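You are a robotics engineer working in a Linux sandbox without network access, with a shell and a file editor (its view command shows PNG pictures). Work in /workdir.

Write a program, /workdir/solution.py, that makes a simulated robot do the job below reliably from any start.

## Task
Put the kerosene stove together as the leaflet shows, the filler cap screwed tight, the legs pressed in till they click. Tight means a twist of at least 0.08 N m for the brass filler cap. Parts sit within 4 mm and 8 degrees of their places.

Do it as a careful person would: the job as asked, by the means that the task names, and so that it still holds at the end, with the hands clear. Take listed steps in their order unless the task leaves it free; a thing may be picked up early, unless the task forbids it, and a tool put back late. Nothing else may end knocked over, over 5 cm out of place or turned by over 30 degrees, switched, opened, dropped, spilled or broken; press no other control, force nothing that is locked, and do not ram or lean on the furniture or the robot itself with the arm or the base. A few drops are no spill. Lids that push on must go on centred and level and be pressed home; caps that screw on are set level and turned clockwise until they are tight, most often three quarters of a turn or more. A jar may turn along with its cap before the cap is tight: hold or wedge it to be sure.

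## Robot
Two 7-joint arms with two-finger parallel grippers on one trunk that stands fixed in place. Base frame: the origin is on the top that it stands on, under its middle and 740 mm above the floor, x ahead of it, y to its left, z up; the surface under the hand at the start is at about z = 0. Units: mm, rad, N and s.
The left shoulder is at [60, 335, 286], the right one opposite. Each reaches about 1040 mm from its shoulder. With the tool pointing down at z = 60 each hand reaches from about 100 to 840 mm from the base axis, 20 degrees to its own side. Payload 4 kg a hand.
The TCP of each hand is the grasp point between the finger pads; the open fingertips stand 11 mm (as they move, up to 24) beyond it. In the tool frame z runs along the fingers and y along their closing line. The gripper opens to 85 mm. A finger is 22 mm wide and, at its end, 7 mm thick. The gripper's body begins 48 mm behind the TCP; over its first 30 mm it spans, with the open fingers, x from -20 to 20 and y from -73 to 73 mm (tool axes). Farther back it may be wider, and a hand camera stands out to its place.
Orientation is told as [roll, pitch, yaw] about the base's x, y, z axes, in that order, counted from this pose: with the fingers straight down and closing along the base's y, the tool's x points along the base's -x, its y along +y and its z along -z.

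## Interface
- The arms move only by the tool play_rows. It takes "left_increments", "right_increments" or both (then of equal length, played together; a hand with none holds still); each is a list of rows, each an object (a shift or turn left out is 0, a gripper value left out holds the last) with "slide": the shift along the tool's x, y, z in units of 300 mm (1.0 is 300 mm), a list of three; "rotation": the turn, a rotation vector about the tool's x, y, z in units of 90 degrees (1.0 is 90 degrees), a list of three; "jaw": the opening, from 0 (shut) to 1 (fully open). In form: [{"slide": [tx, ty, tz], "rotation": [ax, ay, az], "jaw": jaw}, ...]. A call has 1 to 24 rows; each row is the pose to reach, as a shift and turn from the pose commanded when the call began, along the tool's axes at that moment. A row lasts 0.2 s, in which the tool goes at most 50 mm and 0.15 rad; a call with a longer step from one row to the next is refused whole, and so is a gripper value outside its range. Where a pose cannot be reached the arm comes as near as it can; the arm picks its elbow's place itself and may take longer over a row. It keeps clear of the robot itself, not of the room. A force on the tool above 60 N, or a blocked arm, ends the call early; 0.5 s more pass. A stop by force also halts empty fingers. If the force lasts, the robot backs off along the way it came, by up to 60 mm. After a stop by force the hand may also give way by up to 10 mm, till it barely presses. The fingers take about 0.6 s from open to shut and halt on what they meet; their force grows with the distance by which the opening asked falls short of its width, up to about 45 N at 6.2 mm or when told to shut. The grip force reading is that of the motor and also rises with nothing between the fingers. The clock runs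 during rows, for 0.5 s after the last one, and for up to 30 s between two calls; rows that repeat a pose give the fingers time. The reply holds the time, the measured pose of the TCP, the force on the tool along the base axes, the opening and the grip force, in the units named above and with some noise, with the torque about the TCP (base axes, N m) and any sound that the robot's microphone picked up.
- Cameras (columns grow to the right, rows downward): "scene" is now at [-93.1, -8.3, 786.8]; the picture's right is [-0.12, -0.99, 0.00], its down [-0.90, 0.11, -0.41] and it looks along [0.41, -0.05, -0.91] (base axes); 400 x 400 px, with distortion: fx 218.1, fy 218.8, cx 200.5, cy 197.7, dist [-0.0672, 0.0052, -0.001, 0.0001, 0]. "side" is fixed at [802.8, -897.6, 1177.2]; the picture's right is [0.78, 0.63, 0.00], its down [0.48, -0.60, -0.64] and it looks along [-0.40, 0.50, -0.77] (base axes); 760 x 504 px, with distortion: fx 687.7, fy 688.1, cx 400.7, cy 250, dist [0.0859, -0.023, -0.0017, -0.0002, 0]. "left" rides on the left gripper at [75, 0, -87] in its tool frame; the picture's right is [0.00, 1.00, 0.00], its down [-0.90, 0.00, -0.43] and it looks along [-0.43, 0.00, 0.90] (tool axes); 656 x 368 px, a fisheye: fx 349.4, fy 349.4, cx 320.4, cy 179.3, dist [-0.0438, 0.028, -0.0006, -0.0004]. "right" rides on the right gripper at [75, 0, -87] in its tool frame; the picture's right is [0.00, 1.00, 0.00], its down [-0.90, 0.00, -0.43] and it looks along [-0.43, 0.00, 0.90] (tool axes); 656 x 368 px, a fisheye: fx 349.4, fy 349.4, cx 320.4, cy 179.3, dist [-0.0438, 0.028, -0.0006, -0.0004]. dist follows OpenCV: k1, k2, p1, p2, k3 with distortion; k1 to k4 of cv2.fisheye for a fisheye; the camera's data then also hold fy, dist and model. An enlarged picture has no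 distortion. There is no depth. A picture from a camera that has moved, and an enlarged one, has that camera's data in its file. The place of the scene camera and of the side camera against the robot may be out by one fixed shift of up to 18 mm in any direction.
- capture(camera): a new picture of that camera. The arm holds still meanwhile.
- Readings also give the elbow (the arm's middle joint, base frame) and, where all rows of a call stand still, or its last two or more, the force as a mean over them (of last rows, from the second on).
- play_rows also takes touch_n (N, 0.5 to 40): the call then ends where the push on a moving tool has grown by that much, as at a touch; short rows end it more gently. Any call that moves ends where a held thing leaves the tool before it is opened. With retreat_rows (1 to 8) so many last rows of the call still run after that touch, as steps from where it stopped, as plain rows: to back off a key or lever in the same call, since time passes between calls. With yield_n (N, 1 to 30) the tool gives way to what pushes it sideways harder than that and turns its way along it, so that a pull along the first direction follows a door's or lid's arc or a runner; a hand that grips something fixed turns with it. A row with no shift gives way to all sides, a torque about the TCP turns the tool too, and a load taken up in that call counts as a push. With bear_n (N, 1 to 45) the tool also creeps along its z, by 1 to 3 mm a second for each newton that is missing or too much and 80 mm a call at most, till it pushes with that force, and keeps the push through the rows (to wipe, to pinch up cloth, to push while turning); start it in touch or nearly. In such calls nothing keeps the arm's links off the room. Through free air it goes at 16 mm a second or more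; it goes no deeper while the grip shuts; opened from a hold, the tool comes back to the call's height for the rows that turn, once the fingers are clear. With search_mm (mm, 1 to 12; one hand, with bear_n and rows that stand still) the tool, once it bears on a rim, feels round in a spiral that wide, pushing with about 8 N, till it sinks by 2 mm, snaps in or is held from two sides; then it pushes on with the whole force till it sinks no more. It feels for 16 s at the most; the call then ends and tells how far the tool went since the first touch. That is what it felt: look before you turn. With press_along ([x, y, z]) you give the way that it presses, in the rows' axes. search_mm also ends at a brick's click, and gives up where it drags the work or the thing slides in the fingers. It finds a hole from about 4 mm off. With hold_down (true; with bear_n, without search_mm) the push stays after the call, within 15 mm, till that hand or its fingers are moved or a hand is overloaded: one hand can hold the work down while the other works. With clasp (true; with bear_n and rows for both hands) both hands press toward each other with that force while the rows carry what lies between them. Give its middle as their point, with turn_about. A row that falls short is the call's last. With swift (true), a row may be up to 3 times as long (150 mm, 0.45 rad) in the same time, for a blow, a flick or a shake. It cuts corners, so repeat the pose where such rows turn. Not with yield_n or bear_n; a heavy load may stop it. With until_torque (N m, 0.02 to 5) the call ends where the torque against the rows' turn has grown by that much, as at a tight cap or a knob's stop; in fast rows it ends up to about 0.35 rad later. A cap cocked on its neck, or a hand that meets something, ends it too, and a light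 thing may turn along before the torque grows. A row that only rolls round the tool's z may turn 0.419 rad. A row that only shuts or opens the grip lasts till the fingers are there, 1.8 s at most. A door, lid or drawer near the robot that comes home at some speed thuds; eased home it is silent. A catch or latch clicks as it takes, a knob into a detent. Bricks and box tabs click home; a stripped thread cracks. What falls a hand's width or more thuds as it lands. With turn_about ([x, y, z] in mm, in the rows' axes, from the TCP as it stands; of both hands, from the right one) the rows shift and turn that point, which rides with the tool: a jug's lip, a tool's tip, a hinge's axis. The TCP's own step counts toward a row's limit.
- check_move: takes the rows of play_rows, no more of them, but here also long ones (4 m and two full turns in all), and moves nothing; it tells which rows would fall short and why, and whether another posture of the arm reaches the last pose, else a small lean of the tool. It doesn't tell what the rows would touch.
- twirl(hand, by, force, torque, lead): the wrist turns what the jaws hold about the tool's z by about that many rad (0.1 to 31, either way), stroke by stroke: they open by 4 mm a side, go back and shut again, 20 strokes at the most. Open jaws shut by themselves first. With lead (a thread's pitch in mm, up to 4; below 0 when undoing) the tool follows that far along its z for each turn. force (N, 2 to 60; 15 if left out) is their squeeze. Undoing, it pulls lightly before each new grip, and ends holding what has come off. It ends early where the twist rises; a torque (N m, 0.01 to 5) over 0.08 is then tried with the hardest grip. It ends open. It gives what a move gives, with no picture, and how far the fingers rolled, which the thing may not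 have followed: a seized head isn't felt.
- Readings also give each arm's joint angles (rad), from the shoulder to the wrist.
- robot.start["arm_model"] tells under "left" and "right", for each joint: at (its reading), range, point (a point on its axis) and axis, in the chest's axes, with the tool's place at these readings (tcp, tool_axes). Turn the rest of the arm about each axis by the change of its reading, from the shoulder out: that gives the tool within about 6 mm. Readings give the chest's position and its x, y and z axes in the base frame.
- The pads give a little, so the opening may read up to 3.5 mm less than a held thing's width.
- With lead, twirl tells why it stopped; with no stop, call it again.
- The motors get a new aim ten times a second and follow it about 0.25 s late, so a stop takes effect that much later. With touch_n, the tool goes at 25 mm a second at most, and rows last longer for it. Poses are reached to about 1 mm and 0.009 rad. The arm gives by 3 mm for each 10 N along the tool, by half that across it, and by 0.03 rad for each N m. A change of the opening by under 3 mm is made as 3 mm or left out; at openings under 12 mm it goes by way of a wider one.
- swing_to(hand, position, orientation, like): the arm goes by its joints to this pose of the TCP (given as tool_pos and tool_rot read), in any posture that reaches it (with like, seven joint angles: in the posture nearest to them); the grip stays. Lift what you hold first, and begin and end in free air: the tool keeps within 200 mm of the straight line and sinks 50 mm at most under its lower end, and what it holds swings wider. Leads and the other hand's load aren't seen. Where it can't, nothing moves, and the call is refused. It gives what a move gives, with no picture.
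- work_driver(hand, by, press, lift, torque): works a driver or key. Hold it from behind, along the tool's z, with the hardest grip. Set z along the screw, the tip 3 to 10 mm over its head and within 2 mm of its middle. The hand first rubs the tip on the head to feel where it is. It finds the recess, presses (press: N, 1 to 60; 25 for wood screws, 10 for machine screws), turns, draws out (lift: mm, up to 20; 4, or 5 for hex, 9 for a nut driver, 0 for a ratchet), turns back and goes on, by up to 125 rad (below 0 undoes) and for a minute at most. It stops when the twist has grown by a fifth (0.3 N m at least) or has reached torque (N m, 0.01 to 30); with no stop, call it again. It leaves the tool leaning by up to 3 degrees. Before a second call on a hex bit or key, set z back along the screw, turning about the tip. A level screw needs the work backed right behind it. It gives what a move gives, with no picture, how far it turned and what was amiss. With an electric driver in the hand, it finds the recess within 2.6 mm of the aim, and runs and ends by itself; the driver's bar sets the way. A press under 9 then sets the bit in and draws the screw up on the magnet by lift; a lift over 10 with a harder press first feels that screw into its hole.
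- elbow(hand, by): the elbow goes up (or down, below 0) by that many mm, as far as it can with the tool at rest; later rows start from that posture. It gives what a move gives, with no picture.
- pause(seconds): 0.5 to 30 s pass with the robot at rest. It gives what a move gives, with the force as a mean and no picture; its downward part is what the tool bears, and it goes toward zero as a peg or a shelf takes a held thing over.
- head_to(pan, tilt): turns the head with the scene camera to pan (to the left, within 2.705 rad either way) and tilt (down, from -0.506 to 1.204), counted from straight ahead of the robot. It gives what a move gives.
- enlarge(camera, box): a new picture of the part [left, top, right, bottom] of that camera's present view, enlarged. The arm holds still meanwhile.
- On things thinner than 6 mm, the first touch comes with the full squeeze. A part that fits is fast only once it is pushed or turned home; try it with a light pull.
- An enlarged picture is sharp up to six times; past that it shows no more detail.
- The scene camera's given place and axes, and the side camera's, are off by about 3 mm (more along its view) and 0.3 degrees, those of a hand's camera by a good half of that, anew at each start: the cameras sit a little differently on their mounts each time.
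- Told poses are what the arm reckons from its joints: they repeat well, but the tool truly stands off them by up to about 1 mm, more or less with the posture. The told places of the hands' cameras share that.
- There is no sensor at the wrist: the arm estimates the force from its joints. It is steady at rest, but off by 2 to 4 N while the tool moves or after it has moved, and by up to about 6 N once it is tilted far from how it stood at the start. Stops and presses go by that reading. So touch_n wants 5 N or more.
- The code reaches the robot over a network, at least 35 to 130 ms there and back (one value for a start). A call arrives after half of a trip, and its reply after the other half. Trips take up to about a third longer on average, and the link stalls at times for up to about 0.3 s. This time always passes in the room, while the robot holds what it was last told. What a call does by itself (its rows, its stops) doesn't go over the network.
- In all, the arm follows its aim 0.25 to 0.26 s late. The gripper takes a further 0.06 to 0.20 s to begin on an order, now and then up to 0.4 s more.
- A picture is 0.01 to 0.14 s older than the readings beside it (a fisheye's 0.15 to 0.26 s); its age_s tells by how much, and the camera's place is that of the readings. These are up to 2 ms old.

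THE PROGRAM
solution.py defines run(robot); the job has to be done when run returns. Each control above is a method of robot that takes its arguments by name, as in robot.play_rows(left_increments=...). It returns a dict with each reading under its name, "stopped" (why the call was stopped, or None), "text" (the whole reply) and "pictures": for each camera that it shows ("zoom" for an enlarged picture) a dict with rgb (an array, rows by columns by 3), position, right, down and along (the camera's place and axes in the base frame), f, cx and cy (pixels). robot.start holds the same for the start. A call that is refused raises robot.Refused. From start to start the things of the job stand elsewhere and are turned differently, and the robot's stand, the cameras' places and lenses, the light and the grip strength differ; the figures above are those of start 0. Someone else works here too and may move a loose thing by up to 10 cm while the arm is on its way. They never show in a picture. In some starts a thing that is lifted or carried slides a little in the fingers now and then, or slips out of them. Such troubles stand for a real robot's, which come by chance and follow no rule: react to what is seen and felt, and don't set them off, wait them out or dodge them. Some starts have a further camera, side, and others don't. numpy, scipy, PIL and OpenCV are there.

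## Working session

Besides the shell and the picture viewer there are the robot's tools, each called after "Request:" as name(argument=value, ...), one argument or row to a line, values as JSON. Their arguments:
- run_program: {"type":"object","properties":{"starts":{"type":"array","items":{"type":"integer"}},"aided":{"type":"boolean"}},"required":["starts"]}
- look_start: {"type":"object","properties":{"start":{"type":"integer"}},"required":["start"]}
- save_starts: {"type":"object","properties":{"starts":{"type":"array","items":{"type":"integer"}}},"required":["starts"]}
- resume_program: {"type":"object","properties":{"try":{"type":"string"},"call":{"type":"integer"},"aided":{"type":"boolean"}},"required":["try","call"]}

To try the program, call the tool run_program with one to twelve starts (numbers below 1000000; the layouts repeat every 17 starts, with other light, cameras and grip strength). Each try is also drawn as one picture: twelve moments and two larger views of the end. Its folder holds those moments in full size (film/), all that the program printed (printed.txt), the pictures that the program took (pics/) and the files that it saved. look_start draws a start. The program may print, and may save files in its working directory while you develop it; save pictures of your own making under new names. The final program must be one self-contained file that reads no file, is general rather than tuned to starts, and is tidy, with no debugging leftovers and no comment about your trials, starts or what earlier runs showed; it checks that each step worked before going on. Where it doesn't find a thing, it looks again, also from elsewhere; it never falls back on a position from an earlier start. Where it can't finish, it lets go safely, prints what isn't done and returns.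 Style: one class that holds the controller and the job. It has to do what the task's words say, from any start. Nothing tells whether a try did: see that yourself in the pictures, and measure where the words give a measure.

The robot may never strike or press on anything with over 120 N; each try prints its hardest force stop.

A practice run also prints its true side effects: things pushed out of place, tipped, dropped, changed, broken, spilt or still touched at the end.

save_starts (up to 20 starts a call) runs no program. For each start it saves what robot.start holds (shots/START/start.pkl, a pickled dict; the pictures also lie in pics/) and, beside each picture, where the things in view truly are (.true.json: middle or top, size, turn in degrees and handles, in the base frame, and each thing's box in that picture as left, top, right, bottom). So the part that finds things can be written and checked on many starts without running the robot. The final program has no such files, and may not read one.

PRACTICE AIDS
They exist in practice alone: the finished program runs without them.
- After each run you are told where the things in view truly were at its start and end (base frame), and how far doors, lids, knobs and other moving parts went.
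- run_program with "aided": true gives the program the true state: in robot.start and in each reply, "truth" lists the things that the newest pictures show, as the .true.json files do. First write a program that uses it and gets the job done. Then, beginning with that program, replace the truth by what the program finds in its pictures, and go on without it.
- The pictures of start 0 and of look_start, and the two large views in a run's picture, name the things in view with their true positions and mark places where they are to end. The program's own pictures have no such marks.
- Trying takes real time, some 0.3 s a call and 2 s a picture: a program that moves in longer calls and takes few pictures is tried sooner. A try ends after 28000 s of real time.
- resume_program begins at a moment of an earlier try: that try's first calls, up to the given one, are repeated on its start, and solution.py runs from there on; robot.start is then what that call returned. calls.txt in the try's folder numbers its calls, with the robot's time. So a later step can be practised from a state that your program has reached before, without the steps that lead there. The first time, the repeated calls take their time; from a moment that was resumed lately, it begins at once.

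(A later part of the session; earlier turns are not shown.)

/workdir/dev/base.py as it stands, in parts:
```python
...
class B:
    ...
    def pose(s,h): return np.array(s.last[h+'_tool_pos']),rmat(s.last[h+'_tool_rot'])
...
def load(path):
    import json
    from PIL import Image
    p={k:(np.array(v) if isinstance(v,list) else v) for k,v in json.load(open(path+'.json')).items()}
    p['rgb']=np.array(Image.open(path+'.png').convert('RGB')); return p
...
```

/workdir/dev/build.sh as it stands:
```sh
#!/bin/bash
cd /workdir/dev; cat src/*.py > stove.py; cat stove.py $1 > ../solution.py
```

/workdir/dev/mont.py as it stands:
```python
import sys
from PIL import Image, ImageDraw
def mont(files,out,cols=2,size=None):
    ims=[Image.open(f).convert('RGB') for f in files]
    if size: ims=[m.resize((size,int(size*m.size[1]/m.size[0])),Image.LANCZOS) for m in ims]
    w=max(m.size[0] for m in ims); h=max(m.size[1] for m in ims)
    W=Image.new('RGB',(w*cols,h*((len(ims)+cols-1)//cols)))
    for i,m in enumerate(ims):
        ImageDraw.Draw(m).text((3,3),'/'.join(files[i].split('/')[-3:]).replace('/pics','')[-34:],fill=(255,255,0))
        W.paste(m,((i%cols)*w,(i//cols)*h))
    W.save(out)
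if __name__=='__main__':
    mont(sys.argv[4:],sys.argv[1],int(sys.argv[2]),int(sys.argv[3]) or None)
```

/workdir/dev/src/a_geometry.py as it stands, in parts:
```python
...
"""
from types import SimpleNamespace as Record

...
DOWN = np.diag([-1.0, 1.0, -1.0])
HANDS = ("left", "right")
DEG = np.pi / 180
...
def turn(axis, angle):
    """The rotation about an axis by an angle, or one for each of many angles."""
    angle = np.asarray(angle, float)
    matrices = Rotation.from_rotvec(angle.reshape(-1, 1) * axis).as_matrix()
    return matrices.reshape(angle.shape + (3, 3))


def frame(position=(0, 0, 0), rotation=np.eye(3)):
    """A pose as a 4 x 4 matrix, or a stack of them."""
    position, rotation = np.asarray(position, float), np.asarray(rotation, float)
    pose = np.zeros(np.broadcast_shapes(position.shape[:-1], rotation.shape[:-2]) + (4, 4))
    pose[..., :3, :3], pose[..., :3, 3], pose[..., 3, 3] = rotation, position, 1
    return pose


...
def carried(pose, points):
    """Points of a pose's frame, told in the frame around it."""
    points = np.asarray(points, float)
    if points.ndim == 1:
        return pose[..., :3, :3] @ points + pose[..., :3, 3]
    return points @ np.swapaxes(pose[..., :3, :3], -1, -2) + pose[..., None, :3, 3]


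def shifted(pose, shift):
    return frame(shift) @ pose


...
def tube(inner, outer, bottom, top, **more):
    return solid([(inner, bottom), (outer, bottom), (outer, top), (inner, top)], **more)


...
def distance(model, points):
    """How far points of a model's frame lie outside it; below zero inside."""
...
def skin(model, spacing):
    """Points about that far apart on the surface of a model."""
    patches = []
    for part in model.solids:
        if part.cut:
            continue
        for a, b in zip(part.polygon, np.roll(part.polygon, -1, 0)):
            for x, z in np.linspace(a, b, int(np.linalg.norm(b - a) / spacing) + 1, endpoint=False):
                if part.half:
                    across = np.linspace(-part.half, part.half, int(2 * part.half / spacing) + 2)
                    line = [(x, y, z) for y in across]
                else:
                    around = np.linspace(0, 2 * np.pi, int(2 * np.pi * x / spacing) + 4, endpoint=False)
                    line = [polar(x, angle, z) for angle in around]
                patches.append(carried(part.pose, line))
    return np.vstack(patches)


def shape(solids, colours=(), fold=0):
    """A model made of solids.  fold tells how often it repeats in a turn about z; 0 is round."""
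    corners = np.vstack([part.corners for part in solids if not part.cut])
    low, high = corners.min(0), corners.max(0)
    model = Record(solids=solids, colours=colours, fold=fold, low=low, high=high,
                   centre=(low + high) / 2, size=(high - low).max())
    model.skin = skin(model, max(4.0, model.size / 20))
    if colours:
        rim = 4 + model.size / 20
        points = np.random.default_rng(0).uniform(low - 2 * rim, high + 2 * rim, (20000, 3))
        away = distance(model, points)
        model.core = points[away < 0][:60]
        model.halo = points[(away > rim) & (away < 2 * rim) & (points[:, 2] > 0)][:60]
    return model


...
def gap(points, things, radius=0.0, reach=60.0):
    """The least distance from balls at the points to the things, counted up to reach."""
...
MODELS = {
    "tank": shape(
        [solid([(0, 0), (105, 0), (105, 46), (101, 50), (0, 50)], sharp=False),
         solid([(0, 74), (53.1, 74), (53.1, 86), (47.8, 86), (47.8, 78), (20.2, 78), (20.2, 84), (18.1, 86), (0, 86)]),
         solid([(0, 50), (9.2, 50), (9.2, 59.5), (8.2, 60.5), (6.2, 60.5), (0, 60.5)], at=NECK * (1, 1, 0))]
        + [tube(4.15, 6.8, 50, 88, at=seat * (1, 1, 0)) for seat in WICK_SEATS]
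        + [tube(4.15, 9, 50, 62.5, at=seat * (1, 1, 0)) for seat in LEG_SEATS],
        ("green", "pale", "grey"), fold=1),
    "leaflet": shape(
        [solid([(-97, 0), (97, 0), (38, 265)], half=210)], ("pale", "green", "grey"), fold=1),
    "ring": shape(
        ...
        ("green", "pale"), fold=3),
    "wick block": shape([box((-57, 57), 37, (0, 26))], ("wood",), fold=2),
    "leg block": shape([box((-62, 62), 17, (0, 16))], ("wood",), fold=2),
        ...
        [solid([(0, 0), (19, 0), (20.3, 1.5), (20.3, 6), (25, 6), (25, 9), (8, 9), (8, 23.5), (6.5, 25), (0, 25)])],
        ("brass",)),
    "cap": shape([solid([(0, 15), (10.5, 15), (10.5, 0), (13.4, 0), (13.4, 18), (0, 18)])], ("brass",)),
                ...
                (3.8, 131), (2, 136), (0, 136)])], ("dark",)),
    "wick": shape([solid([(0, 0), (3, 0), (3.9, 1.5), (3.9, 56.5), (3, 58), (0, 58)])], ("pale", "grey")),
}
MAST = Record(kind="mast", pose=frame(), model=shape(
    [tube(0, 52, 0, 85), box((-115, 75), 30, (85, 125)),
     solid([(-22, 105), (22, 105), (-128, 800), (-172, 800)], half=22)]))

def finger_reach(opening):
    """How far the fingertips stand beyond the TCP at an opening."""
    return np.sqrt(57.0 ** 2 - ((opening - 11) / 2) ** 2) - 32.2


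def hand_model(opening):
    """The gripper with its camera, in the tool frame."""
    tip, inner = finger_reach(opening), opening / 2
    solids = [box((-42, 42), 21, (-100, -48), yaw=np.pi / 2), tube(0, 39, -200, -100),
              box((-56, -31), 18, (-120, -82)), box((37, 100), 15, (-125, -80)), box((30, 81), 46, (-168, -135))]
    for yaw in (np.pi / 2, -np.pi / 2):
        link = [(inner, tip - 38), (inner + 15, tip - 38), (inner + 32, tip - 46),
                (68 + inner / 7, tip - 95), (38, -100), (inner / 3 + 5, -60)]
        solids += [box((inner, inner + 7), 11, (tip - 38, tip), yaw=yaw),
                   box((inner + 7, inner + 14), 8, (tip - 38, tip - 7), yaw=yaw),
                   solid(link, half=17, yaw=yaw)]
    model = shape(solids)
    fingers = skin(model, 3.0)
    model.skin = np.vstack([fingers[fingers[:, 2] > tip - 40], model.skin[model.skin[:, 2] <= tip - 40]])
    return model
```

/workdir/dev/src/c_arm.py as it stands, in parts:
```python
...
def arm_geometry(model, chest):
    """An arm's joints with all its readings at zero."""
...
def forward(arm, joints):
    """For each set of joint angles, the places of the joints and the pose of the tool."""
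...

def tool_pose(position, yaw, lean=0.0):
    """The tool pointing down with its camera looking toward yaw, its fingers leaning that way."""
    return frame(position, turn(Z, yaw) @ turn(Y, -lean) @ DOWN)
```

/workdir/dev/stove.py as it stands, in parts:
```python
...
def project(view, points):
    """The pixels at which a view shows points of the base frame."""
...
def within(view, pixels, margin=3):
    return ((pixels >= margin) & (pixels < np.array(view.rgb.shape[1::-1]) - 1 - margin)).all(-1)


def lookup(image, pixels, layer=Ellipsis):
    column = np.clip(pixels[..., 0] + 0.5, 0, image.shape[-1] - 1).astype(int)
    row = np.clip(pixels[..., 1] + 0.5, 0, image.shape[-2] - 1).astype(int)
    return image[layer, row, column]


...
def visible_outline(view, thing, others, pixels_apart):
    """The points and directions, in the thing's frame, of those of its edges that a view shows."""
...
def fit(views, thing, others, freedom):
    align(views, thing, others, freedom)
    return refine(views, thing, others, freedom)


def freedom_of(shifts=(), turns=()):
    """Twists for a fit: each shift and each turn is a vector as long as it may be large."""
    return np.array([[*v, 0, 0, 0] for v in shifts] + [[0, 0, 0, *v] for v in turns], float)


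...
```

Request:
run_program(
  starts=[0,3,4],
)

```text
start 0: the program ran to its end; ended at 76 s after 17 calls; force stops 0; side effects: none; picture: runs/007_start0/film.png
truly, at the start (base frame, mm): stiff wick middle [148.0, 173.0, 33.0], turned -91.0 degrees; stiff wick middle [188.0, 172.0, 33.0], turned -91.0 degrees; stiff wick middle [188.0, 132.0, 33.0], turned -91.0 degrees; stiff wick middle [187.0, 92.0, 33.0], turned -91.0 degrees; narrow flame tube middle [399.0, 149.0, 40.0], turned -95.0 degrees; brass flame spreader middle [428.0, 350.0, 13.0], turned 141.0 degrees; wide flame tube middle [505.0, 225.0, 44.0], turned 105.0 degrees; stove top ring middle [374.0, -316.0, 8.0], turned -90.0 degrees; iron pot rest middle [271.0, -462.0, 15.0], turned -62.0 degrees; iron pot rest middle [159.0, -487.0, 15.0], turned 105.0 degrees; iron pot rest middle [250.0, -524.0, 15.0], turned -170.0 degrees; brass filler cap middle [275.0, 365.0, 9.0], turned -80.0 degrees; stove leg middle [148.0, -157.0, 74.0], turned -117.0 degrees; stove leg middle [128.0, -197.0, 74.0], turned -117.0 degrees; stove leg middle [107.0, -238.0, 74.0], turned -117.0 degrees; leaflet middle [618.0, -320.0, 133.0], turned -87.0 degrees
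truly, at the end (base frame, mm): stiff wick middle [148.0, 173.0, 33.0], turned -91.0 degrees; stiff wick middle [188.0, 172.0, 33.0], turned -91.0 degrees; stiff wick middle [148.0, 133.0, 33.0], turned -91.0 degrees; stiff wick middle [188.0, 132.0, 33.0], turned -91.0 degrees; stiff wick middle [147.0, 93.0, 33.0], turned -91.0 degrees; stiff wick middle [187.0, 92.0, 33.0], turned -91.0 degrees; narrow flame tube middle [399.0, 149.0, 40.0], turned -95.0 degrees; brass flame spreader middle [428.0, 350.0, 13.0], turned 141.0 degrees; wide flame tube middle [505.0, 225.0, 44.0], turned 105.0 degrees; stove top ring middle [374.0, -316.0, 8.0], turned -90.0 degrees; iron pot rest middle [271.0, -462.0, 15.0], turned -62.0 degrees; iron pot rest middle [159.0, -487.0, 15.0], turned 105.0 degrees; iron pot rest middle [250.0, -524.0, 15.0], turned -170.0 degrees; brass filler cap middle [275.0, 365.0, 9.0], turned -80.0 degrees; stove leg middle [148.0, -157.0, 74.0], turned -117.0 degrees; stove leg middle [128.0, -197.0, 74.0], turned -117.0 degrees
noik
noik
75.6

start 3: the program ran to its end; ended at 64 s after 17 calls; force stops 0; side effects: none; picture: runs/007_start3/film.png
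truly, at the start (base frame, mm): stiff wick middle [256.0, -245.0, 33.0], turned -20.0 degrees; stiff wick middle [269.0, -208.0, 33.0], turned -20.0 degrees; stiff wick middle [293.0, -259.0, 33.0], turned -20.0 degrees; stiff wick middle [307.0, -221.0, 33.0], turned -20.0 degrees; stiff wick middle [331.0, -273.0, 33.0], turned -20.0 degrees; stiff wick middle [344.0, -235.0, 33.0], turned -20.0 degrees; narrow flame tube middle [34.0, 165.0, 40.0], turned 87.0 degrees; brass flame spreader middle [49.0, -102.0, 13.0], turned 8.0 degrees; wide flame tube middle [190.0, 1.0, 44.0], turned 101.0 degrees; stove top ring middle [702.0, 23.0, 8.0], turned 0.0 degrees; iron pot rest middle [851.0, -84.0, 15.0], turned 44.0 degrees; iron pot rest middle [756.0, -254.0, 15.0], turned -149.0 degrees; iron pot rest middle [901.0, -263.0, 15.0], turned -52.0 degrees; brass filler cap middle [331.0, 147.0, 9.0], turned 111.0 degrees; stove leg middle [578.0, -205.0, 74.0], turned -28.0 degrees; stove leg middle [618.0, -226.0, 74.0], turned -28.0 degrees
truly, at the end (base frame, mm): stiff wick middle [256.0, -245.0, 33.0], turned -20.0 degrees; stiff wick middle [269.0, -208.0, 33.0], turned -20.0 degrees; stiff wick middle [293.0, -259.0, 33.0], turned -20.0 degrees; stiff wick middle [307.0, -221.0, 33.0], turned -20.0 degrees; stiff wick middle [331.0, -273.0, 33.0], turned -20.0 degrees; stiff wick middle [344.0, -235.0, 33.0], turned -20.0 degrees; narrow flame tube middle [34.0, 165.0, 40.0], turned 87.0 degrees; brass flame spreader middle [49.0, -102.0, 13.0], turned 8.0 degrees; wide flame tube middle [190.0, 1.0, 44.0], turned 101.0 degrees; stove top ring middle [702.0, 23.0, 8.0], turned 0.0 degrees; iron pot rest middle [851.0, -84.0, 15.0], turned 44.0 degrees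; iron pot rest middle [756.0, -254.0, 15.0], turned -149.0 degrees; iron pot rest middle [901.0, -263.0, 15.0], turned -52.0 degrees; brass filler cap middle [331.0, 147.0, 9.0], turned 111.0 degrees; stove leg middle [578.0, -205.0, 74.0], turned -28.0 degrees; stove leg middle [618.0, -226.0, 74.0], turned -28.0 degrees
noik
noik
63.8

start 4: the program ran to its end; ended at 76 s after 17 calls; force stops 0; side effects: none; picture: runs/007_start4/film.png
truly, at the start (base frame, mm): stiff wick middle [219.0, 353.0, 33.0], turned -76.0 degrees; stiff wick middle [257.0, 363.0, 33.0], turned -76.0 degrees; stiff wick middle [228.0, 314.0, 33.0], turned -76.0 degrees; stiff wick middle [267.0, 324.0, 33.0], turned -76.0 degrees; stiff wick middle [238.0, 276.0, 33.0], turned -76.0 degrees; stiff wick middle [277.0, 285.0, 33.0], turned -76.0 degrees; narrow flame tube middle [325.0, 407.0, 40.0], turned 103.0 degrees; brass flame spreader middle [462.0, 555.0, 13.0], turned 23.0 degrees; wide flame tube middle [460.0, 395.0, 44.0], turned 53.0 degrees; stove top ring middle [377.0, -136.0, 8.0], turned -90.0 degrees; iron pot rest middle [135.0, -15.0, 15.0], turned -173.0 degrees; iron pot rest middle [54.0, -217.0, 15.0], turned 32.0 degrees; iron pot rest middle [165.0, -246.0, 15.0], turned 132.0 degrees; brass filler cap middle [239.0, 463.0, 9.0], turned -159.0 degrees; stove leg middle [252.0, -95.0, 74.0], turned -103.0 degrees; stove leg middle [242.0, -139.0, 74.0], turned -103.0 degrees
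truly, at the end (base frame, mm): stiff wick middle [219.0, 353.0, 33.0], turned -76.0 degrees; stiff wick middle [257.0, 363.0, 33.0], turned -76.0 degrees; stiff wick middle [228.0, 314.0, 33.0], turned -76.0 degrees; stiff wick middle [267.0, 324.0, 33.0], turned -76.0 degrees; stiff wick middle [238.0, 276.0, 33.0], turned -76.0 degrees; stiff wick middle [277.0, 285.0, 33.0], turned -76.0 degrees; narrow flame tube middle [325.0, 407.0, 40.0], turned 103.0 degrees; brass flame spreader middle [462.0, 555.0, 13.0], turned 23.0 degrees; wide flame tube middle [460.0, 395.0, 44.0], turned 53.0 degrees; stove top ring middle [377.0, -136.0, 8.0], turned -90.0 degrees; iron pot rest middle [135.0, -15.0, 15.0], turned -173.0 degrees; iron pot rest middle [54.0, -217.0, 15.0], turned 32.0 degrees; iron pot rest middle [165.0, -246.0, 15.0], turned 132.0 degrees; brass filler cap middle [239.0, 463.0, 9.0], turned -159.0 degrees; stove leg middle [252.0, -95.0, 74.0], turned -103.0 degrees; stove leg middle [242.0, -139.0, 74.0], turned -103.0 degrees
noik
noik
75.9
```

```bash
cd /workdir; ls -d runs/*; ls runs/*start3; python3 dev/mont.py pics/m1.png 3 0 $(ls runs/*start3/pics/0*_{left,right}.png | grep -v 000_)
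```

```text
runs/002_start1
runs/003_start0
runs/004_start0
runs/005_start0
runs/006_start0
runs/007_start0
runs/007_start3
runs/007_start4
calls.txt
film
film.png
pics
printed.txt
solution.py
survey.pkl
```

View /workdir/pics/m1.png

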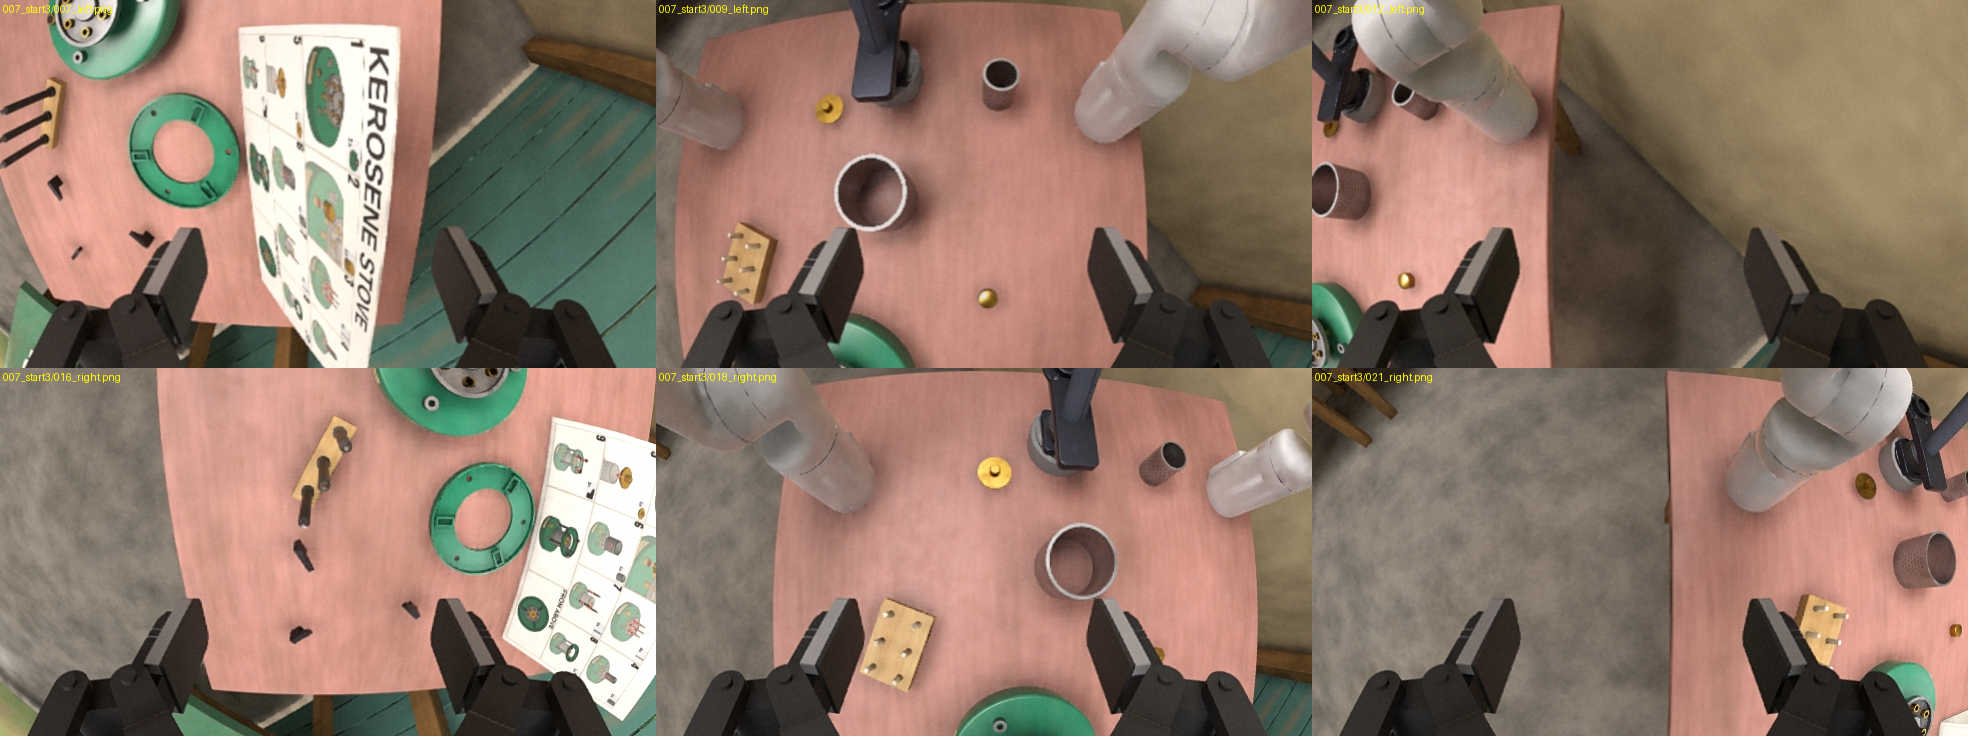

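```bash
cd /workdir/dev; cat > src/b_vision2.py <<'EOF'


# ---------------------------------------------------------------- finding things

def ramp(value, zero, one):
    return np.clip((value - zero) / (one - zero), 0, 1)


def table_pixels(rgb):
    """Where a picture shows the pink table top."""
    red, green, blue = np.moveaxis(np.log(cv2.GaussianBlur(rgb, (0, 0), 1.0).astype(np.float32) + 4), -1, 0)
    return (red - green > 0.2) & (red - green < 0.7) & (green - blue < 0.7 * (red - green)) & (green > blue - 0.15) & (red > 4.2)


def colour_share(view, colours):
    """How much each pixel has one of the named colours, judged against the table's."""
    if "colours" not in view.cache:
        logs = np.log(cv2.GaussianBlur(view.rgb, (0, 0), 0.6).astype(np.float32) + 4)
        table = table_pixels(view.rgb)
        reference = np.median(logs[table], axis=0) if table.mean() > 0.02 else np.log([180, 128, 118])
        red, green, blue = np.moveaxis(logs - reference, -1, 0)
        yellow, greenish = ramp(green - blue, 0.15, 0.3) * ramp(red - green, -0.6, -0.45), ramp(red - green, -0.45, -0.65)
        plain = ramp(red - green, -0.08, -0.18) * (1 - greenish) * ramp(green - blue, 0.4, 0.25)
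        view.cache["colours"] = {
            "yellow": yellow, "green": greenish, "pale": plain * ramp(green, -0.7, -0.4),
            "dark": ramp(red, -0.4, -0.75) * (1 - greenish * ramp(green, -1.0, -0.6)) * ramp(green - blue, 0.5, 0.35),
            "steel": np.maximum(plain, ramp(red, -0.15, -0.35)) * (1 - yellow) * (1 - greenish)}
    return np.max([view.cache["colours"][name] for name in colours], axis=0)


def uncovered(view, things):
    """A mask of the pixels that show neither the robot nor one of the things."""
    mask = np.ones(view.rgb.shape[:2], np.uint8)
    for thing in [*view.robot, *things]:
        for patch in thing.model.patches:
            points = carried(thing.pose, patch)
            points = points[(points - view.pose[:3, 3]) @ view.pose[:3, 2] > 30]
            if len(points) > 2:
                cv2.fillConvexPoly(mask, cv2.convexHull(np.clip(project(view, points), -4000, 4000).astype(np.int32)), 0)
    return cv2.erode(mask, np.ones((3, 3), np.uint8)).astype(np.float32)


def likely_poses(model, stance, views, masks, area, count):
    """The places and turns in an area where the colours best match a model in a stance."""
    step = max(4.0, model.size / 14)
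    low, high = area.min(0), area.max(0)
    spots = np.stack(np.meshgrid(np.arange(low[0], high[0], step), np.arange(low[1], high[1], step), 0.0), -1).reshape(-1, 3)
    spots = spots[outside(area, spots) < 0]
    shares = [colour_share(view, model.colours) * mask for view, mask in zip(views, masks)]
    middles, promising = spots + Z * carried(stance, model.centre)[2], np.zeros(len(spots), bool)
    for view, share in zip(views, shares):
        pixels = project(view, middles)
        away = cv2.distanceTransform((share < 0.6).astype(np.uint8), cv2.DIST_L2, 3)
        reach = step - min(distance(model, model.centre[None])[0], 0) * 0 + max(distance(model, model.centre[None])[0], 0)
        promising |= within(view, pixels) & (lookup(away, pixels) * np.linalg.norm(middles - view.pose[:3, 3], axis=1) / view.f < reach)
    fold = model.fold if abs(stance[2, 2]) > 0.99 else 1
    yaws = np.arange(0, 2 * np.pi / fold, 15 * DEG) if fold else np.zeros(1)
    centred = shifted(stance, -carried(stance, model.centre) * (1, 1, 0))
    poses = (frame(spots[promising, None], turn(Z, yaws)) @ centred).reshape(-1, 4, 4)
    for samples, keep in ((10, 2000), (60, None)):
        score = np.zeros(len(poses))
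        for points, weight in ((model.core, 1.0), (model.halo, -0.7)):
            placed, hits, seen = carried(poses, points[:samples]), 0.0, 0.2 * samples
            for view, share, mask in zip(views, shares, masks):
                pixels = project(view, placed)
                shown = within(view, pixels)
                hits, seen = hits + (lookup(share, pixels) * shown).sum(1), seen + (lookup(mask, pixels) * shown).sum(1)
            score += weight * hits / seen
        order = np.argsort(-score)[:keep]
        poses, score = poses[order], score[order]
    found = []
    while len(found) < count and len(score) and score[0] > 0.2:
        found.append((score[0], poses[0]))
        centres = carried(poses, model.centre)
        apart = (np.linalg.norm(centres - centres[0], axis=1) > model.size / 2) | (poses[:, :3, :3] * poses[0, :3, :3]).sum((1, 2)) .__lt__(2.2)
        poses, score = poses[apart], score[apart]
    return found


def outside(area, points):
    """How far points lie outside a convex area whose corners run anticlockwise; below zero inside."""
    sides = np.roll(area, -1, 0) - area
    normals = sides[:, ::-1] * (1, -1) / np.linalg.norm(sides, axis=1, keepdims=True)
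    return (points[..., :2] @ normals.T - (area * normals).sum(1)).max(-1)


def on_table(thing, shift, yaw):
    """The freedom of a thing that rests on a level surface."""
    round_from_above = thing.model.fold == 0 and abs(thing.pose[2, 2]) > 0.99
    return freedom_of([shift * X, shift * Y], [] if round_from_above else [yaw * Z])
EOF
python3 - <<'EOF'
import re
p='/workdir/dev/src/a_geometry.py'; s=open(p).read()
s=s.replace('''    """Points about that far apart on the surface of a model."""
    patches = []
    for part in model.solids:
        if part.cut:
            continue
''','''    """For each solid of a model, points about that far apart on its surface."""
    patches = []
    for part in model.solids:
        if part.cut:
            continue
        lines = []
''').replace('''                patches.append(carried(part.pose, line))
    return np.vstack(patches)''','''                lines += line
        patches.append(carried(part.pose, lines))
    return patches''').replace('''    model.skin = skin(model, max(4.0, model.size / 20))
''','''    model.patches = skin(model, max(4.0, model.size / 20))
    model.skin = np.vstack(model.patches)
''').replace("fingers = skin(model, 3.0)","fingers = np.vstack(skin(model, 3.0))")
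s=s.replace('("green", "pale", "grey")','("green", "pale", "dark")').replace('("pale", "green", "grey")','("pale", "green", "dark")').replace('("wood",)','("yellow",)').replace('("brass",)','("yellow",)').replace('("pale", "grey")','("pale",)')
s=s.replace('''

def finger_reach''','''
LINKS = [shape([tube(0, radius, -30, length + 40)])
         for radius, length in ((50, 286), (54, 421), (50, 314), (45, 150))]


def finger_reach''')
s=s.replace("def hand_model(opening):","@lru_cache\ndef hand_model(opening):").replace("from types import","from functools import lru_cache\nfrom types import")
open(p,'w').write(s)
p='/workdir/dev/src/c_arm.py'; s=open(p).read()
s=s.replace('''def tool_pose(''','''def arm_things(arm, joints):
    """An arm's links as things that stand in the way."""
    places = forward(arm, joints)[0][0]
    ends = [places[0] * (1, 1, 0), *places[[1, 3, 5, 6]]]
    return [Record(kind="arm", model=model, pose=frame(a, Rotation.align_vectors([b - a], [Z])[0].as_matrix()))
            for model, a, b in zip(LINKS, ends, ends[1:])]


def tool_pose(''')
open(p,'w').write(s)
EOF
./build.sh; cat > dv.py <<'EOF'
from stove import *
import pickle,time,json,glob
np.set_printoptions(precision=2,suppress=True,linewidth=170)
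def toolof(r,h): return frame(r[h+'_tool_pos'],Rotation.from_euler('xyz',r[h+'_tool_rot']).as_matrix()@DOWN)
def mkview(p,robot=()):
    R=Rotation.from_matrix(np.stack([p['right'],p['down'],p['along']],1)).as_matrix()
    return Record(rgb=p['rgb'],pose=frame(p['position'],R),f=p['f'],centre=(p['cx'],p['cy']),fisheye=p['dist'] if p.get('model')=='fisheye' else None,robot=list(robot),cache={})
def survey(d):
    st,out=pickle.load(open(d+'/survey.pkl','rb'))
    arms={h:arm_geometry(st['arm_model'][h],st['chest position']) for h in HANDS}
    vs=[]
    for h,r,p in out:
        rob=[MAST]
        for g in HANDS: rob+=arm_things(arms[g],r[g+'_joint angles'])[:2 if g==h else 4]+[Record(kind='hand',model=hand_model(85),pose=toolof(r,g))]
        vs.append(mkview(p,rob))
    return st,vs
def draw(v,things,scale=1):
    m=cv2.resize(v.rgb,None,fx=scale,fy=scale,interpolation=cv2.INTER_CUBIC)
    for t in things:
        P,_=visible_outline(v,t,[o for o in things if o is not t],4)
        for u in (project(v,carried(t.pose,P))+.5)*scale-.5: cv2.circle(m,(int(round(u[0])),int(round(u[1]))),0,(0,255,255) if t.kind in('rest','leg') else (255,0,0) if 'green' in t.model.colours else (0,0,255),1)
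    return m
def save(name,ims,cols=3):
    h=max(m.shape[0] for m in ims); w=max(m.shape[1] for m in ims); W=np.zeros((h*((len(ims)+cols-1)//cols),w*cols,3),np.uint8)
    for i,m in enumerate(ims): W[i//cols*h:i//cols*h+m.shape[0],i%cols*w:i%cols*w+m.shape[1]]=m
    cv2.imwrite('/workdir/pics/'+name,W[...,::-1])
def yaw(T): return round(np.degrees(np.arctan2(T[1,0],T[0,0])),1)
EOF
cat > t1.py <<'EOF'
from dv import *
import sys
for d in sys.argv[1:]:
    st,vs=survey('/workdir/runs/'+d); print(d)
    area=np.array([(-100,-750),(1000,-750),(1000,750),(-100,750.)])
    known=[]
    for kind in ['leaflet','tank','ring','wick block','leg block','wide tube','narrow tube','spreader','cap','rest']:
        t0=time.time(); M=MODELS[kind]; masks=[uncovered(v,known) for v in vs]
        c=likely_poses(M,frame(),vs,masks,area,14 if kind=='rest' else 6); t1=time.time(); res=[]
        for s,T in c:
            t=Record(kind=kind,model=M,pose=T)
            use=[v for v in vs if within(v,project(v,carried(T,M.centre)),-M.size/4)]
            e=fit(use,t,known,on_table(t,max(4,M.size/10),12*DEG)); res.append((s*e,s,e,t))
        res.sort(key=lambda r:-r[0])
        print(kind,'%.1f %.1f'%(t1-t0,time.time()-t1),' | '.join('%.2f %.2f %s %s'%(r[1],r[2],carried(r[3].pose,M.centre)[:2].round(),yaw(r[3].pose)) for r in res[:(8 if kind=='rest' else 4)]))
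        n=0
        for r in res:
            if gap(carried(r[3].pose,M.core),known)>0 and n<(3 if kind=='rest' else 1): known.append(r[3]); n+=1
        if kind=='leg block':
            for k in (-45,0,45): known.append(Record(kind='leg',model=MODELS['leg'],pose=known[-1-(k+45)//45].pose@frame((k,0,6))))
    save('m1.png',[draw(v,known) for v in vs])
EOF
python3 t1.py 007_start0 007_start4 007_start3
```

```text
007_start0
leaflet 0.6 2.3 0.48 0.38 [234. 671.] 89.9 | 0.48 0.17 [951. -83.] -83.5 | 0.51 0.13 [ 328. -164.] 13.1 | 0.50 0.11 [1000. -457.] -127.5
tank 1.3 3.1 0.63 0.44 [290. -45.] -0.6 | 0.63 0.41 [290. -44.] -120.5 | 0.64 0.30 [290. -45.] 179.3 | 0.63 0.21 [291. -44.] 84.5
ring 0.7 2.4 0.68 0.45 [ 371. -318.] 120.7 | 0.70 0.32 [ 371. -318.] 30.1 | 0.44 0.11 [ 374. -735.] 96.8 | 0.43 0.10 [ 604. -181.] 72.3
wick block 0.3 0.7 0.40 0.55 [166. 132.] 88.0 | 0.42 0.32 [949.  34.] 114.9 | 0.39 0.19 [967.  35.] 162.1 | 0.40 0.17 [974.  31.] 17.4
leg block 0.2 0.6 0.48 0.43 [ -80. -690.] 30.7 | 0.46 0.35 [955.  61.] 156.5 | 0.46 0.20 [ 487. -706.] 80.0 | 0.47 0.12 [436. 361.] 81.7
wide tube 0.4 0.4 0.38 0.46 [506. 224.] 0.0 | 0.36 0.17 [-19.  -3.] 0.0 | 0.36 0.12 [ 564. -159.] 0.0 | 0.35 0.10 [ 657. -597.] 0.0
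narrow tube 0.4 0.5 0.46 0.49 [398. 149.] 0.0 | 0.42 0.31 [931.  14.] 0.0 | 0.42 0.26 [ 544. -247.] 0.0 | 0.43 0.24 [ 546. -377.] 0.0
spreader 0.2 0.5 0.63 0.52 [426. 349.] 0.0 | 0.47 0.23 [ 522. -679.] 0.0 | 0.53 0.17 [275. 371.] 0.0 | 0.48 0.11 [ 409. -676.] 0.0
cap 0.2 0.4 0.69 0.55 [271. 362.] 0.0 | 0.46 0.26 [ 512. -674.] 0.0 | 0.43 0.19 [ 403. -678.] 0.0 | 0.50 0.14 [ 410. -702.] 0.0
rest 3.7 0.6 0.75 0.63 [ 247. -527.] -169.5 | 0.80 0.57 [ 156. -490.] 106.1 | 0.78 0.52 [ 268. -465.] -63.3 | 0.64 0.55 [ 248. -527.] 10.8 | 0.66 0.42 [ 736. -649.] -45.9 | 0.77 0.31 [ 158. -488.] -91.3 | 0.54 0.25 [ 737. -652.] 133.5 | 0.52 0.24 [935.  44.] -27.8
007_start4
leaflet 0.4 2.4 0.55 0.39 [ 214. -617.] -90.5 | 0.48 0.25 [ 608. -178.] 179.4 | 0.58 0.17 [346. -23.] -161.8 | 0.50 0.15 [395. 176.] 135.4
tank 1.3 3.5 0.59 0.48 [291.  98.] 0.3 | 0.62 0.45 [291.  98.] -119.6 | 0.60 0.42 [291.  98.] 120.5 | 0.58 0.31 [291.  98.] -59.1
ring 0.7 2.6 0.67 0.49 [ 373. -137.] -0.0 | 0.68 0.38 [ 373. -137.] 61.0 | 0.40 0.11 [600. -60.] 1.3 | 0.44 0.09 [495. -67.] 115.0
wick block 0.2 0.4 0.50 0.62 [246. 318.] 103.0 | 0.45 0.60 [ -71. -605.] 8.5 | 0.52 0.39 [ 498. -716.] 92.0 | 0.41 0.31 [ 479. -742.] -178.0
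leg block 0.2 0.3 0.54 0.55 [ -81. -586.] -171.5 | 0.55 0.52 [ -74. -585.] 8.7 | 0.45 0.49 [ 483. -647.] 82.5 | 0.45 0.42 [1006. -110.] 15.9
wide tube 0.3 0.6 0.38 0.57 [459. 393.] 0.0 | 0.38 0.23 [ -24. -567.] 0.0 | 0.39 0.16 [561. -26.] 0.0 | 0.37 0.14 [ -68. -610.] 0.0
narrow tube 0.4 0.4 0.55 0.54 [323. 405.] 0.0 | 0.44 0.31 [538. -17.] 0.0 | 0.44 0.29 [ 535. -297.] 0.0 | 0.46 0.23 [ 536. -245.] 0.0
spreader 0.2 0.5 0.72 0.43 [461. 554.] 0.0 | 0.55 0.21 [236. 462.] 0.0 | 0.46 0.24 [250. -93.] 0.0 | 0.45 0.10 [ 495. -561.] 0.0
cap 0.2 0.2 0.75 0.63 [237. 460.] 0.0 | 0.46 0.41 [ -95. -607.] 0.0 | 0.43 0.23 [ 516. -563.] 0.0 | 0.42 0.15 [ 522. -719.] 0.0
rest 3.7 0.7 0.74 0.56 [132. -15.] -172.2 | 0.75 0.52 [ 162. -246.] 132.7 | 0.67 0.57 [  51. -217.] 31.1 | 0.65 0.35 [  61. -211.] -149.2 | 0.54 0.30 [-56. -20.] -57.5 | 0.68 0.24 [ 150. -233.] -51.2 | 0.60 0.27 [111. -16.] -1.7 | 0.54 0.25 [ 534. -521.] -87.2
007_start3
leaflet 0.4 1.6 0.55 0.59 [734. 220.] 90.2 | 0.50 0.55 [734. 222.] -89.7 | 0.49 0.31 [ 150. -560.] -90.1 | 0.54 0.27 [918. 224.] -89.1
tank 1.1 3.1 0.56 0.55 [466. -64.] 89.8 | 0.60 0.45 [466. -64.] -150.3 | 0.65 0.40 [466. -64.] -30.3 | 0.62 0.19 [470. -57.] 32.0
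ring 0.7 1.5 0.65 0.52 [699.  21.] 90.6 | 0.62 0.40 [699.  21.] 33.3 | 0.51 0.17 [652. 154.] 68.7 | 0.43 0.10 [804. 117.] 0.2
wick block 0.2 0.6 0.40 0.62 [ 298. -242.] -19.1 | 0.37 0.61 [ 298. -242.] 160.8 | 0.41 0.35 [533. 727.] 84.2 | 0.36 0.29 [ 278. -240.] 71.6
leg block 0.2 0.4 0.45 0.55 [ 618. -228.] 152.5 | 0.46 0.40 [547. 658.] 84.3 | 0.54 0.22 [398. 521.] 74.5 | 0.45 0.22 [396. 451.] 72.5
wide tube 0.4 0.6 0.49 0.61 [188.  -2.] 0.0 | 0.40 0.20 [579. 270.] 0.0 | 0.47 0.11 [-32.  19.] 0.0 | 0.37 0.08 [ 57. 337.] 0.0
narrow tube 0.4 0.5 0.51 0.57 [ 33. 162.] 0.0 | 0.47 0.52 [944.  -4.] 0.0 | 0.49 0.45 [548. 296.] 0.0 | 0.45 0.17 [692. 104.] 0.0
spreader 0.2 0.6 0.72 0.52 [  47. -104.] 0.0 | 0.46 0.20 [332. 145.] 0.0 | 0.45 0.08 [409. 698.] 0.0 | 0.50 0.05 [399. 552.] 0.0
cap 0.2 0.5 0.57 0.53 [329. 145.] 0.0 | 0.54 0.15 [433. 558.] 0.0 | 0.46 0.09 [403. 682.] 0.0 | 0.45 0.09 [392. 422.] 0.0
rest 3.6 0.9 0.67 0.66 [ 898. -264.] -52.1 | 0.72 0.59 [ 754. -256.] -149.5 | 0.77 0.47 [847. -84.] 33.1 | 0.62 0.29 [496.  42.] -13.0 | 0.68 0.23 [ 743. -258.] 18.4 | 0.61 0.25 [863. -71.] -133.3 | 0.58 0.22 [670. 402.] 132.4 | 0.63 0.20 [504.  40.] 163.4
```

View /workdir/pics/m1.png

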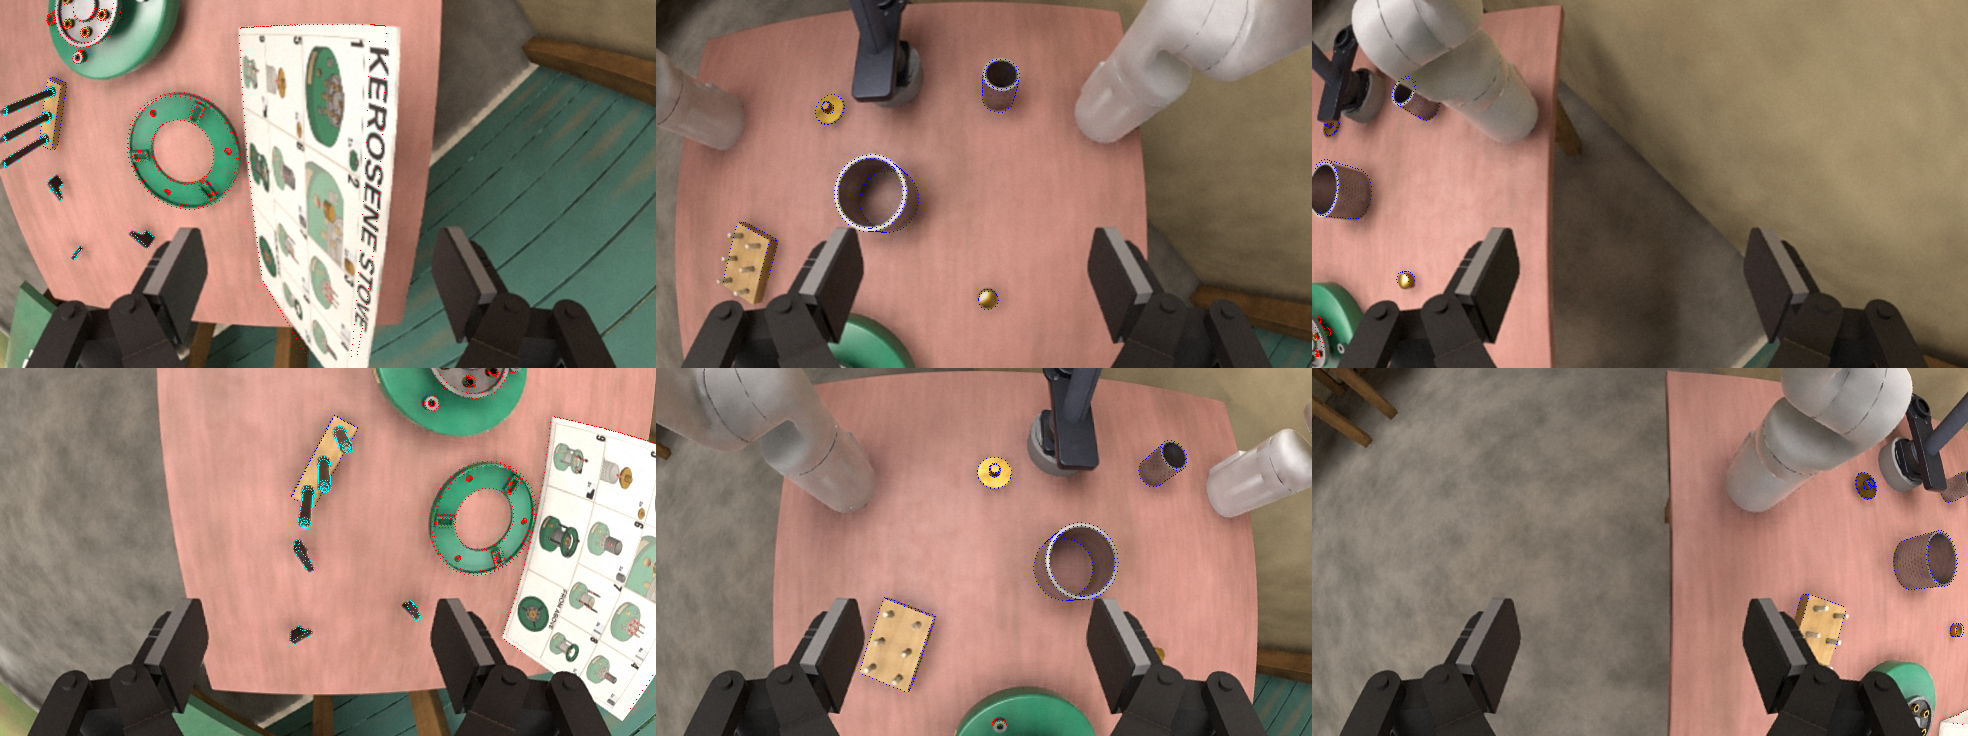

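```bash
cd /workdir/dev; cat > t2.py <<'EOF'
from dv import *
from base import load
for r,h,idx in (('004_start0','left',(6,12,18,29,40)),('005_start0','right',(28,33,45))):
  for i in idx:
    z=mkview(load(f'/workdir/runs/{r}/pics/{i:03d}_zoom')); f=mkview(load(f'/workdir/runs/{r}/pics/{i-1:03d}_{h}'))
    u,v=np.meshgrid(np.arange(656.),np.arange(656.)); d=np.stack([(u-z.centre[0])/z.f,(v-z.centre[1])/z.f,u*0+1],-1)*1e5
    px=project(f,carried(z.pose,d.reshape(-1,3))).reshape(656,656,2).astype(np.float32)
    w=cv2.remap(f.rgb[...,1].astype(np.float32),px[...,0],px[...,1],cv2.INTER_CUBIC); g=cv2.GaussianBlur(z.rgb[...,1].astype(np.float32),(0,0),z.f/349*.7)
    M=np.eye(2,3,dtype=np.float32); cc,M=cv2.findTransformECC(g,w,M,cv2.MOTION_AFFINE,(3,100,1e-6),within(f,px).astype(np.uint8),5)
    print(i,round(z.f/349.4,2),round(cc,3),(M@[328,328,1]-328)/(z.f/349.4),(M[:,:2].ravel()-[1,0,0,1])*100)
ims=[]
for s in range(17):
    st=pickle.load(open(f'/workdir/shots/{s}/start.pkl','rb')); p=st['pictures']['scene']
    m=table_pixels(p['rgb']).astype(np.uint8); m=cv2.morphologyEx(m,cv2.MORPH_OPEN,np.ones((5,5),np.uint8))
    n,lab,stt,_=cv2.connectedComponentsWithStats(m); big=stt[1:,4].argmax()+1
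    keep=np.isin(lab,[k for k in range(1,n) if stt[k,4]>.1*stt[big,4]])
    v,u=np.nonzero(keep); K=np.array([[p['f'],0,p['cx']],[0,p['fy'],p['cy']],[0,0,1]])
    xy=cv2.undistortPoints(np.stack([u,v],1).astype(float)[:,None],K,p['dist'])[:,0]
    d=xy[:,:1]*p['right']+xy[:,1:]*p['down']+p['along']; P=p['position']-d*p['position'][2]/d[:,2:]
    rect=cv2.minAreaRect(P[:,:2].astype(np.float32)); print(s,np.round(rect[0]),np.round(rect[1]),round(rect[2]))
    im=p['rgb'].copy(); im[keep]//=2; ims.append(im[::2,::2])
save('m1.png',ims,6)
EOF
python3 t2.py
```

```text
6 2.1 0.973 [-0.63 -0.49] [ 0.1  -0.03 -0.22  0.2 ]
12 2.1 0.975 [-0.75 -0.55] [ 0.16 -0.1  -0.03  0.1 ]
18 1.89 0.98 [-0.44 -0.47] [ 0.15 -0.11  0.01  0.16]
29 2.53 0.955 [-0.41 -0.26] [-0.23 -0.17 -0.16  0.35]
40 3.52 0.973 [-0.55 -0.32] [-0.39  0.31  0.25  0.05]
28 2.23 0.945 [-1.35 -0.84] [ 0.18  0.3  -0.09  0.24]
33 2.28 0.981 [-0.41 -1.05] [0.01 0.02 0.05 0.43]
45 5.31 0.987 [-0.75 -0.57] [-0.04 -0.33 -0.7  -0.57]
0 [319. -45.] [1239.  857.] 90
1 [ 331. -123.] [1257.  878.] 90
2 [331.  32.] [ 862. 1249.] 0
3 [472. -26.] [ 873. 1260.] 90
4 [322. 105.] [1260.  874.] 90
5 [334. 101.] [1248.  860.] 90
6 [291. 136.] [ 870. 1250.] 0
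7 [319. -42.] [1251.  860.] 90
8 [341.  25.] [ 878. 1266.] 0
9 [321.  26.] [1252.  869.] 90
10 [ 339. -195.] [1253.  869.] 90
11 [363.   2.] [1253.  877.] 90
12 [329.  38.] [ 875. 1261.] 0
13 [352.  64.] [1252.  867.] 90
14 [319.  22.] [ 860. 1250.] 0
15 [324.  36.] [ 865. 1252.] 0
16 [367.  -8.] [ 859. 1243.] 0
```

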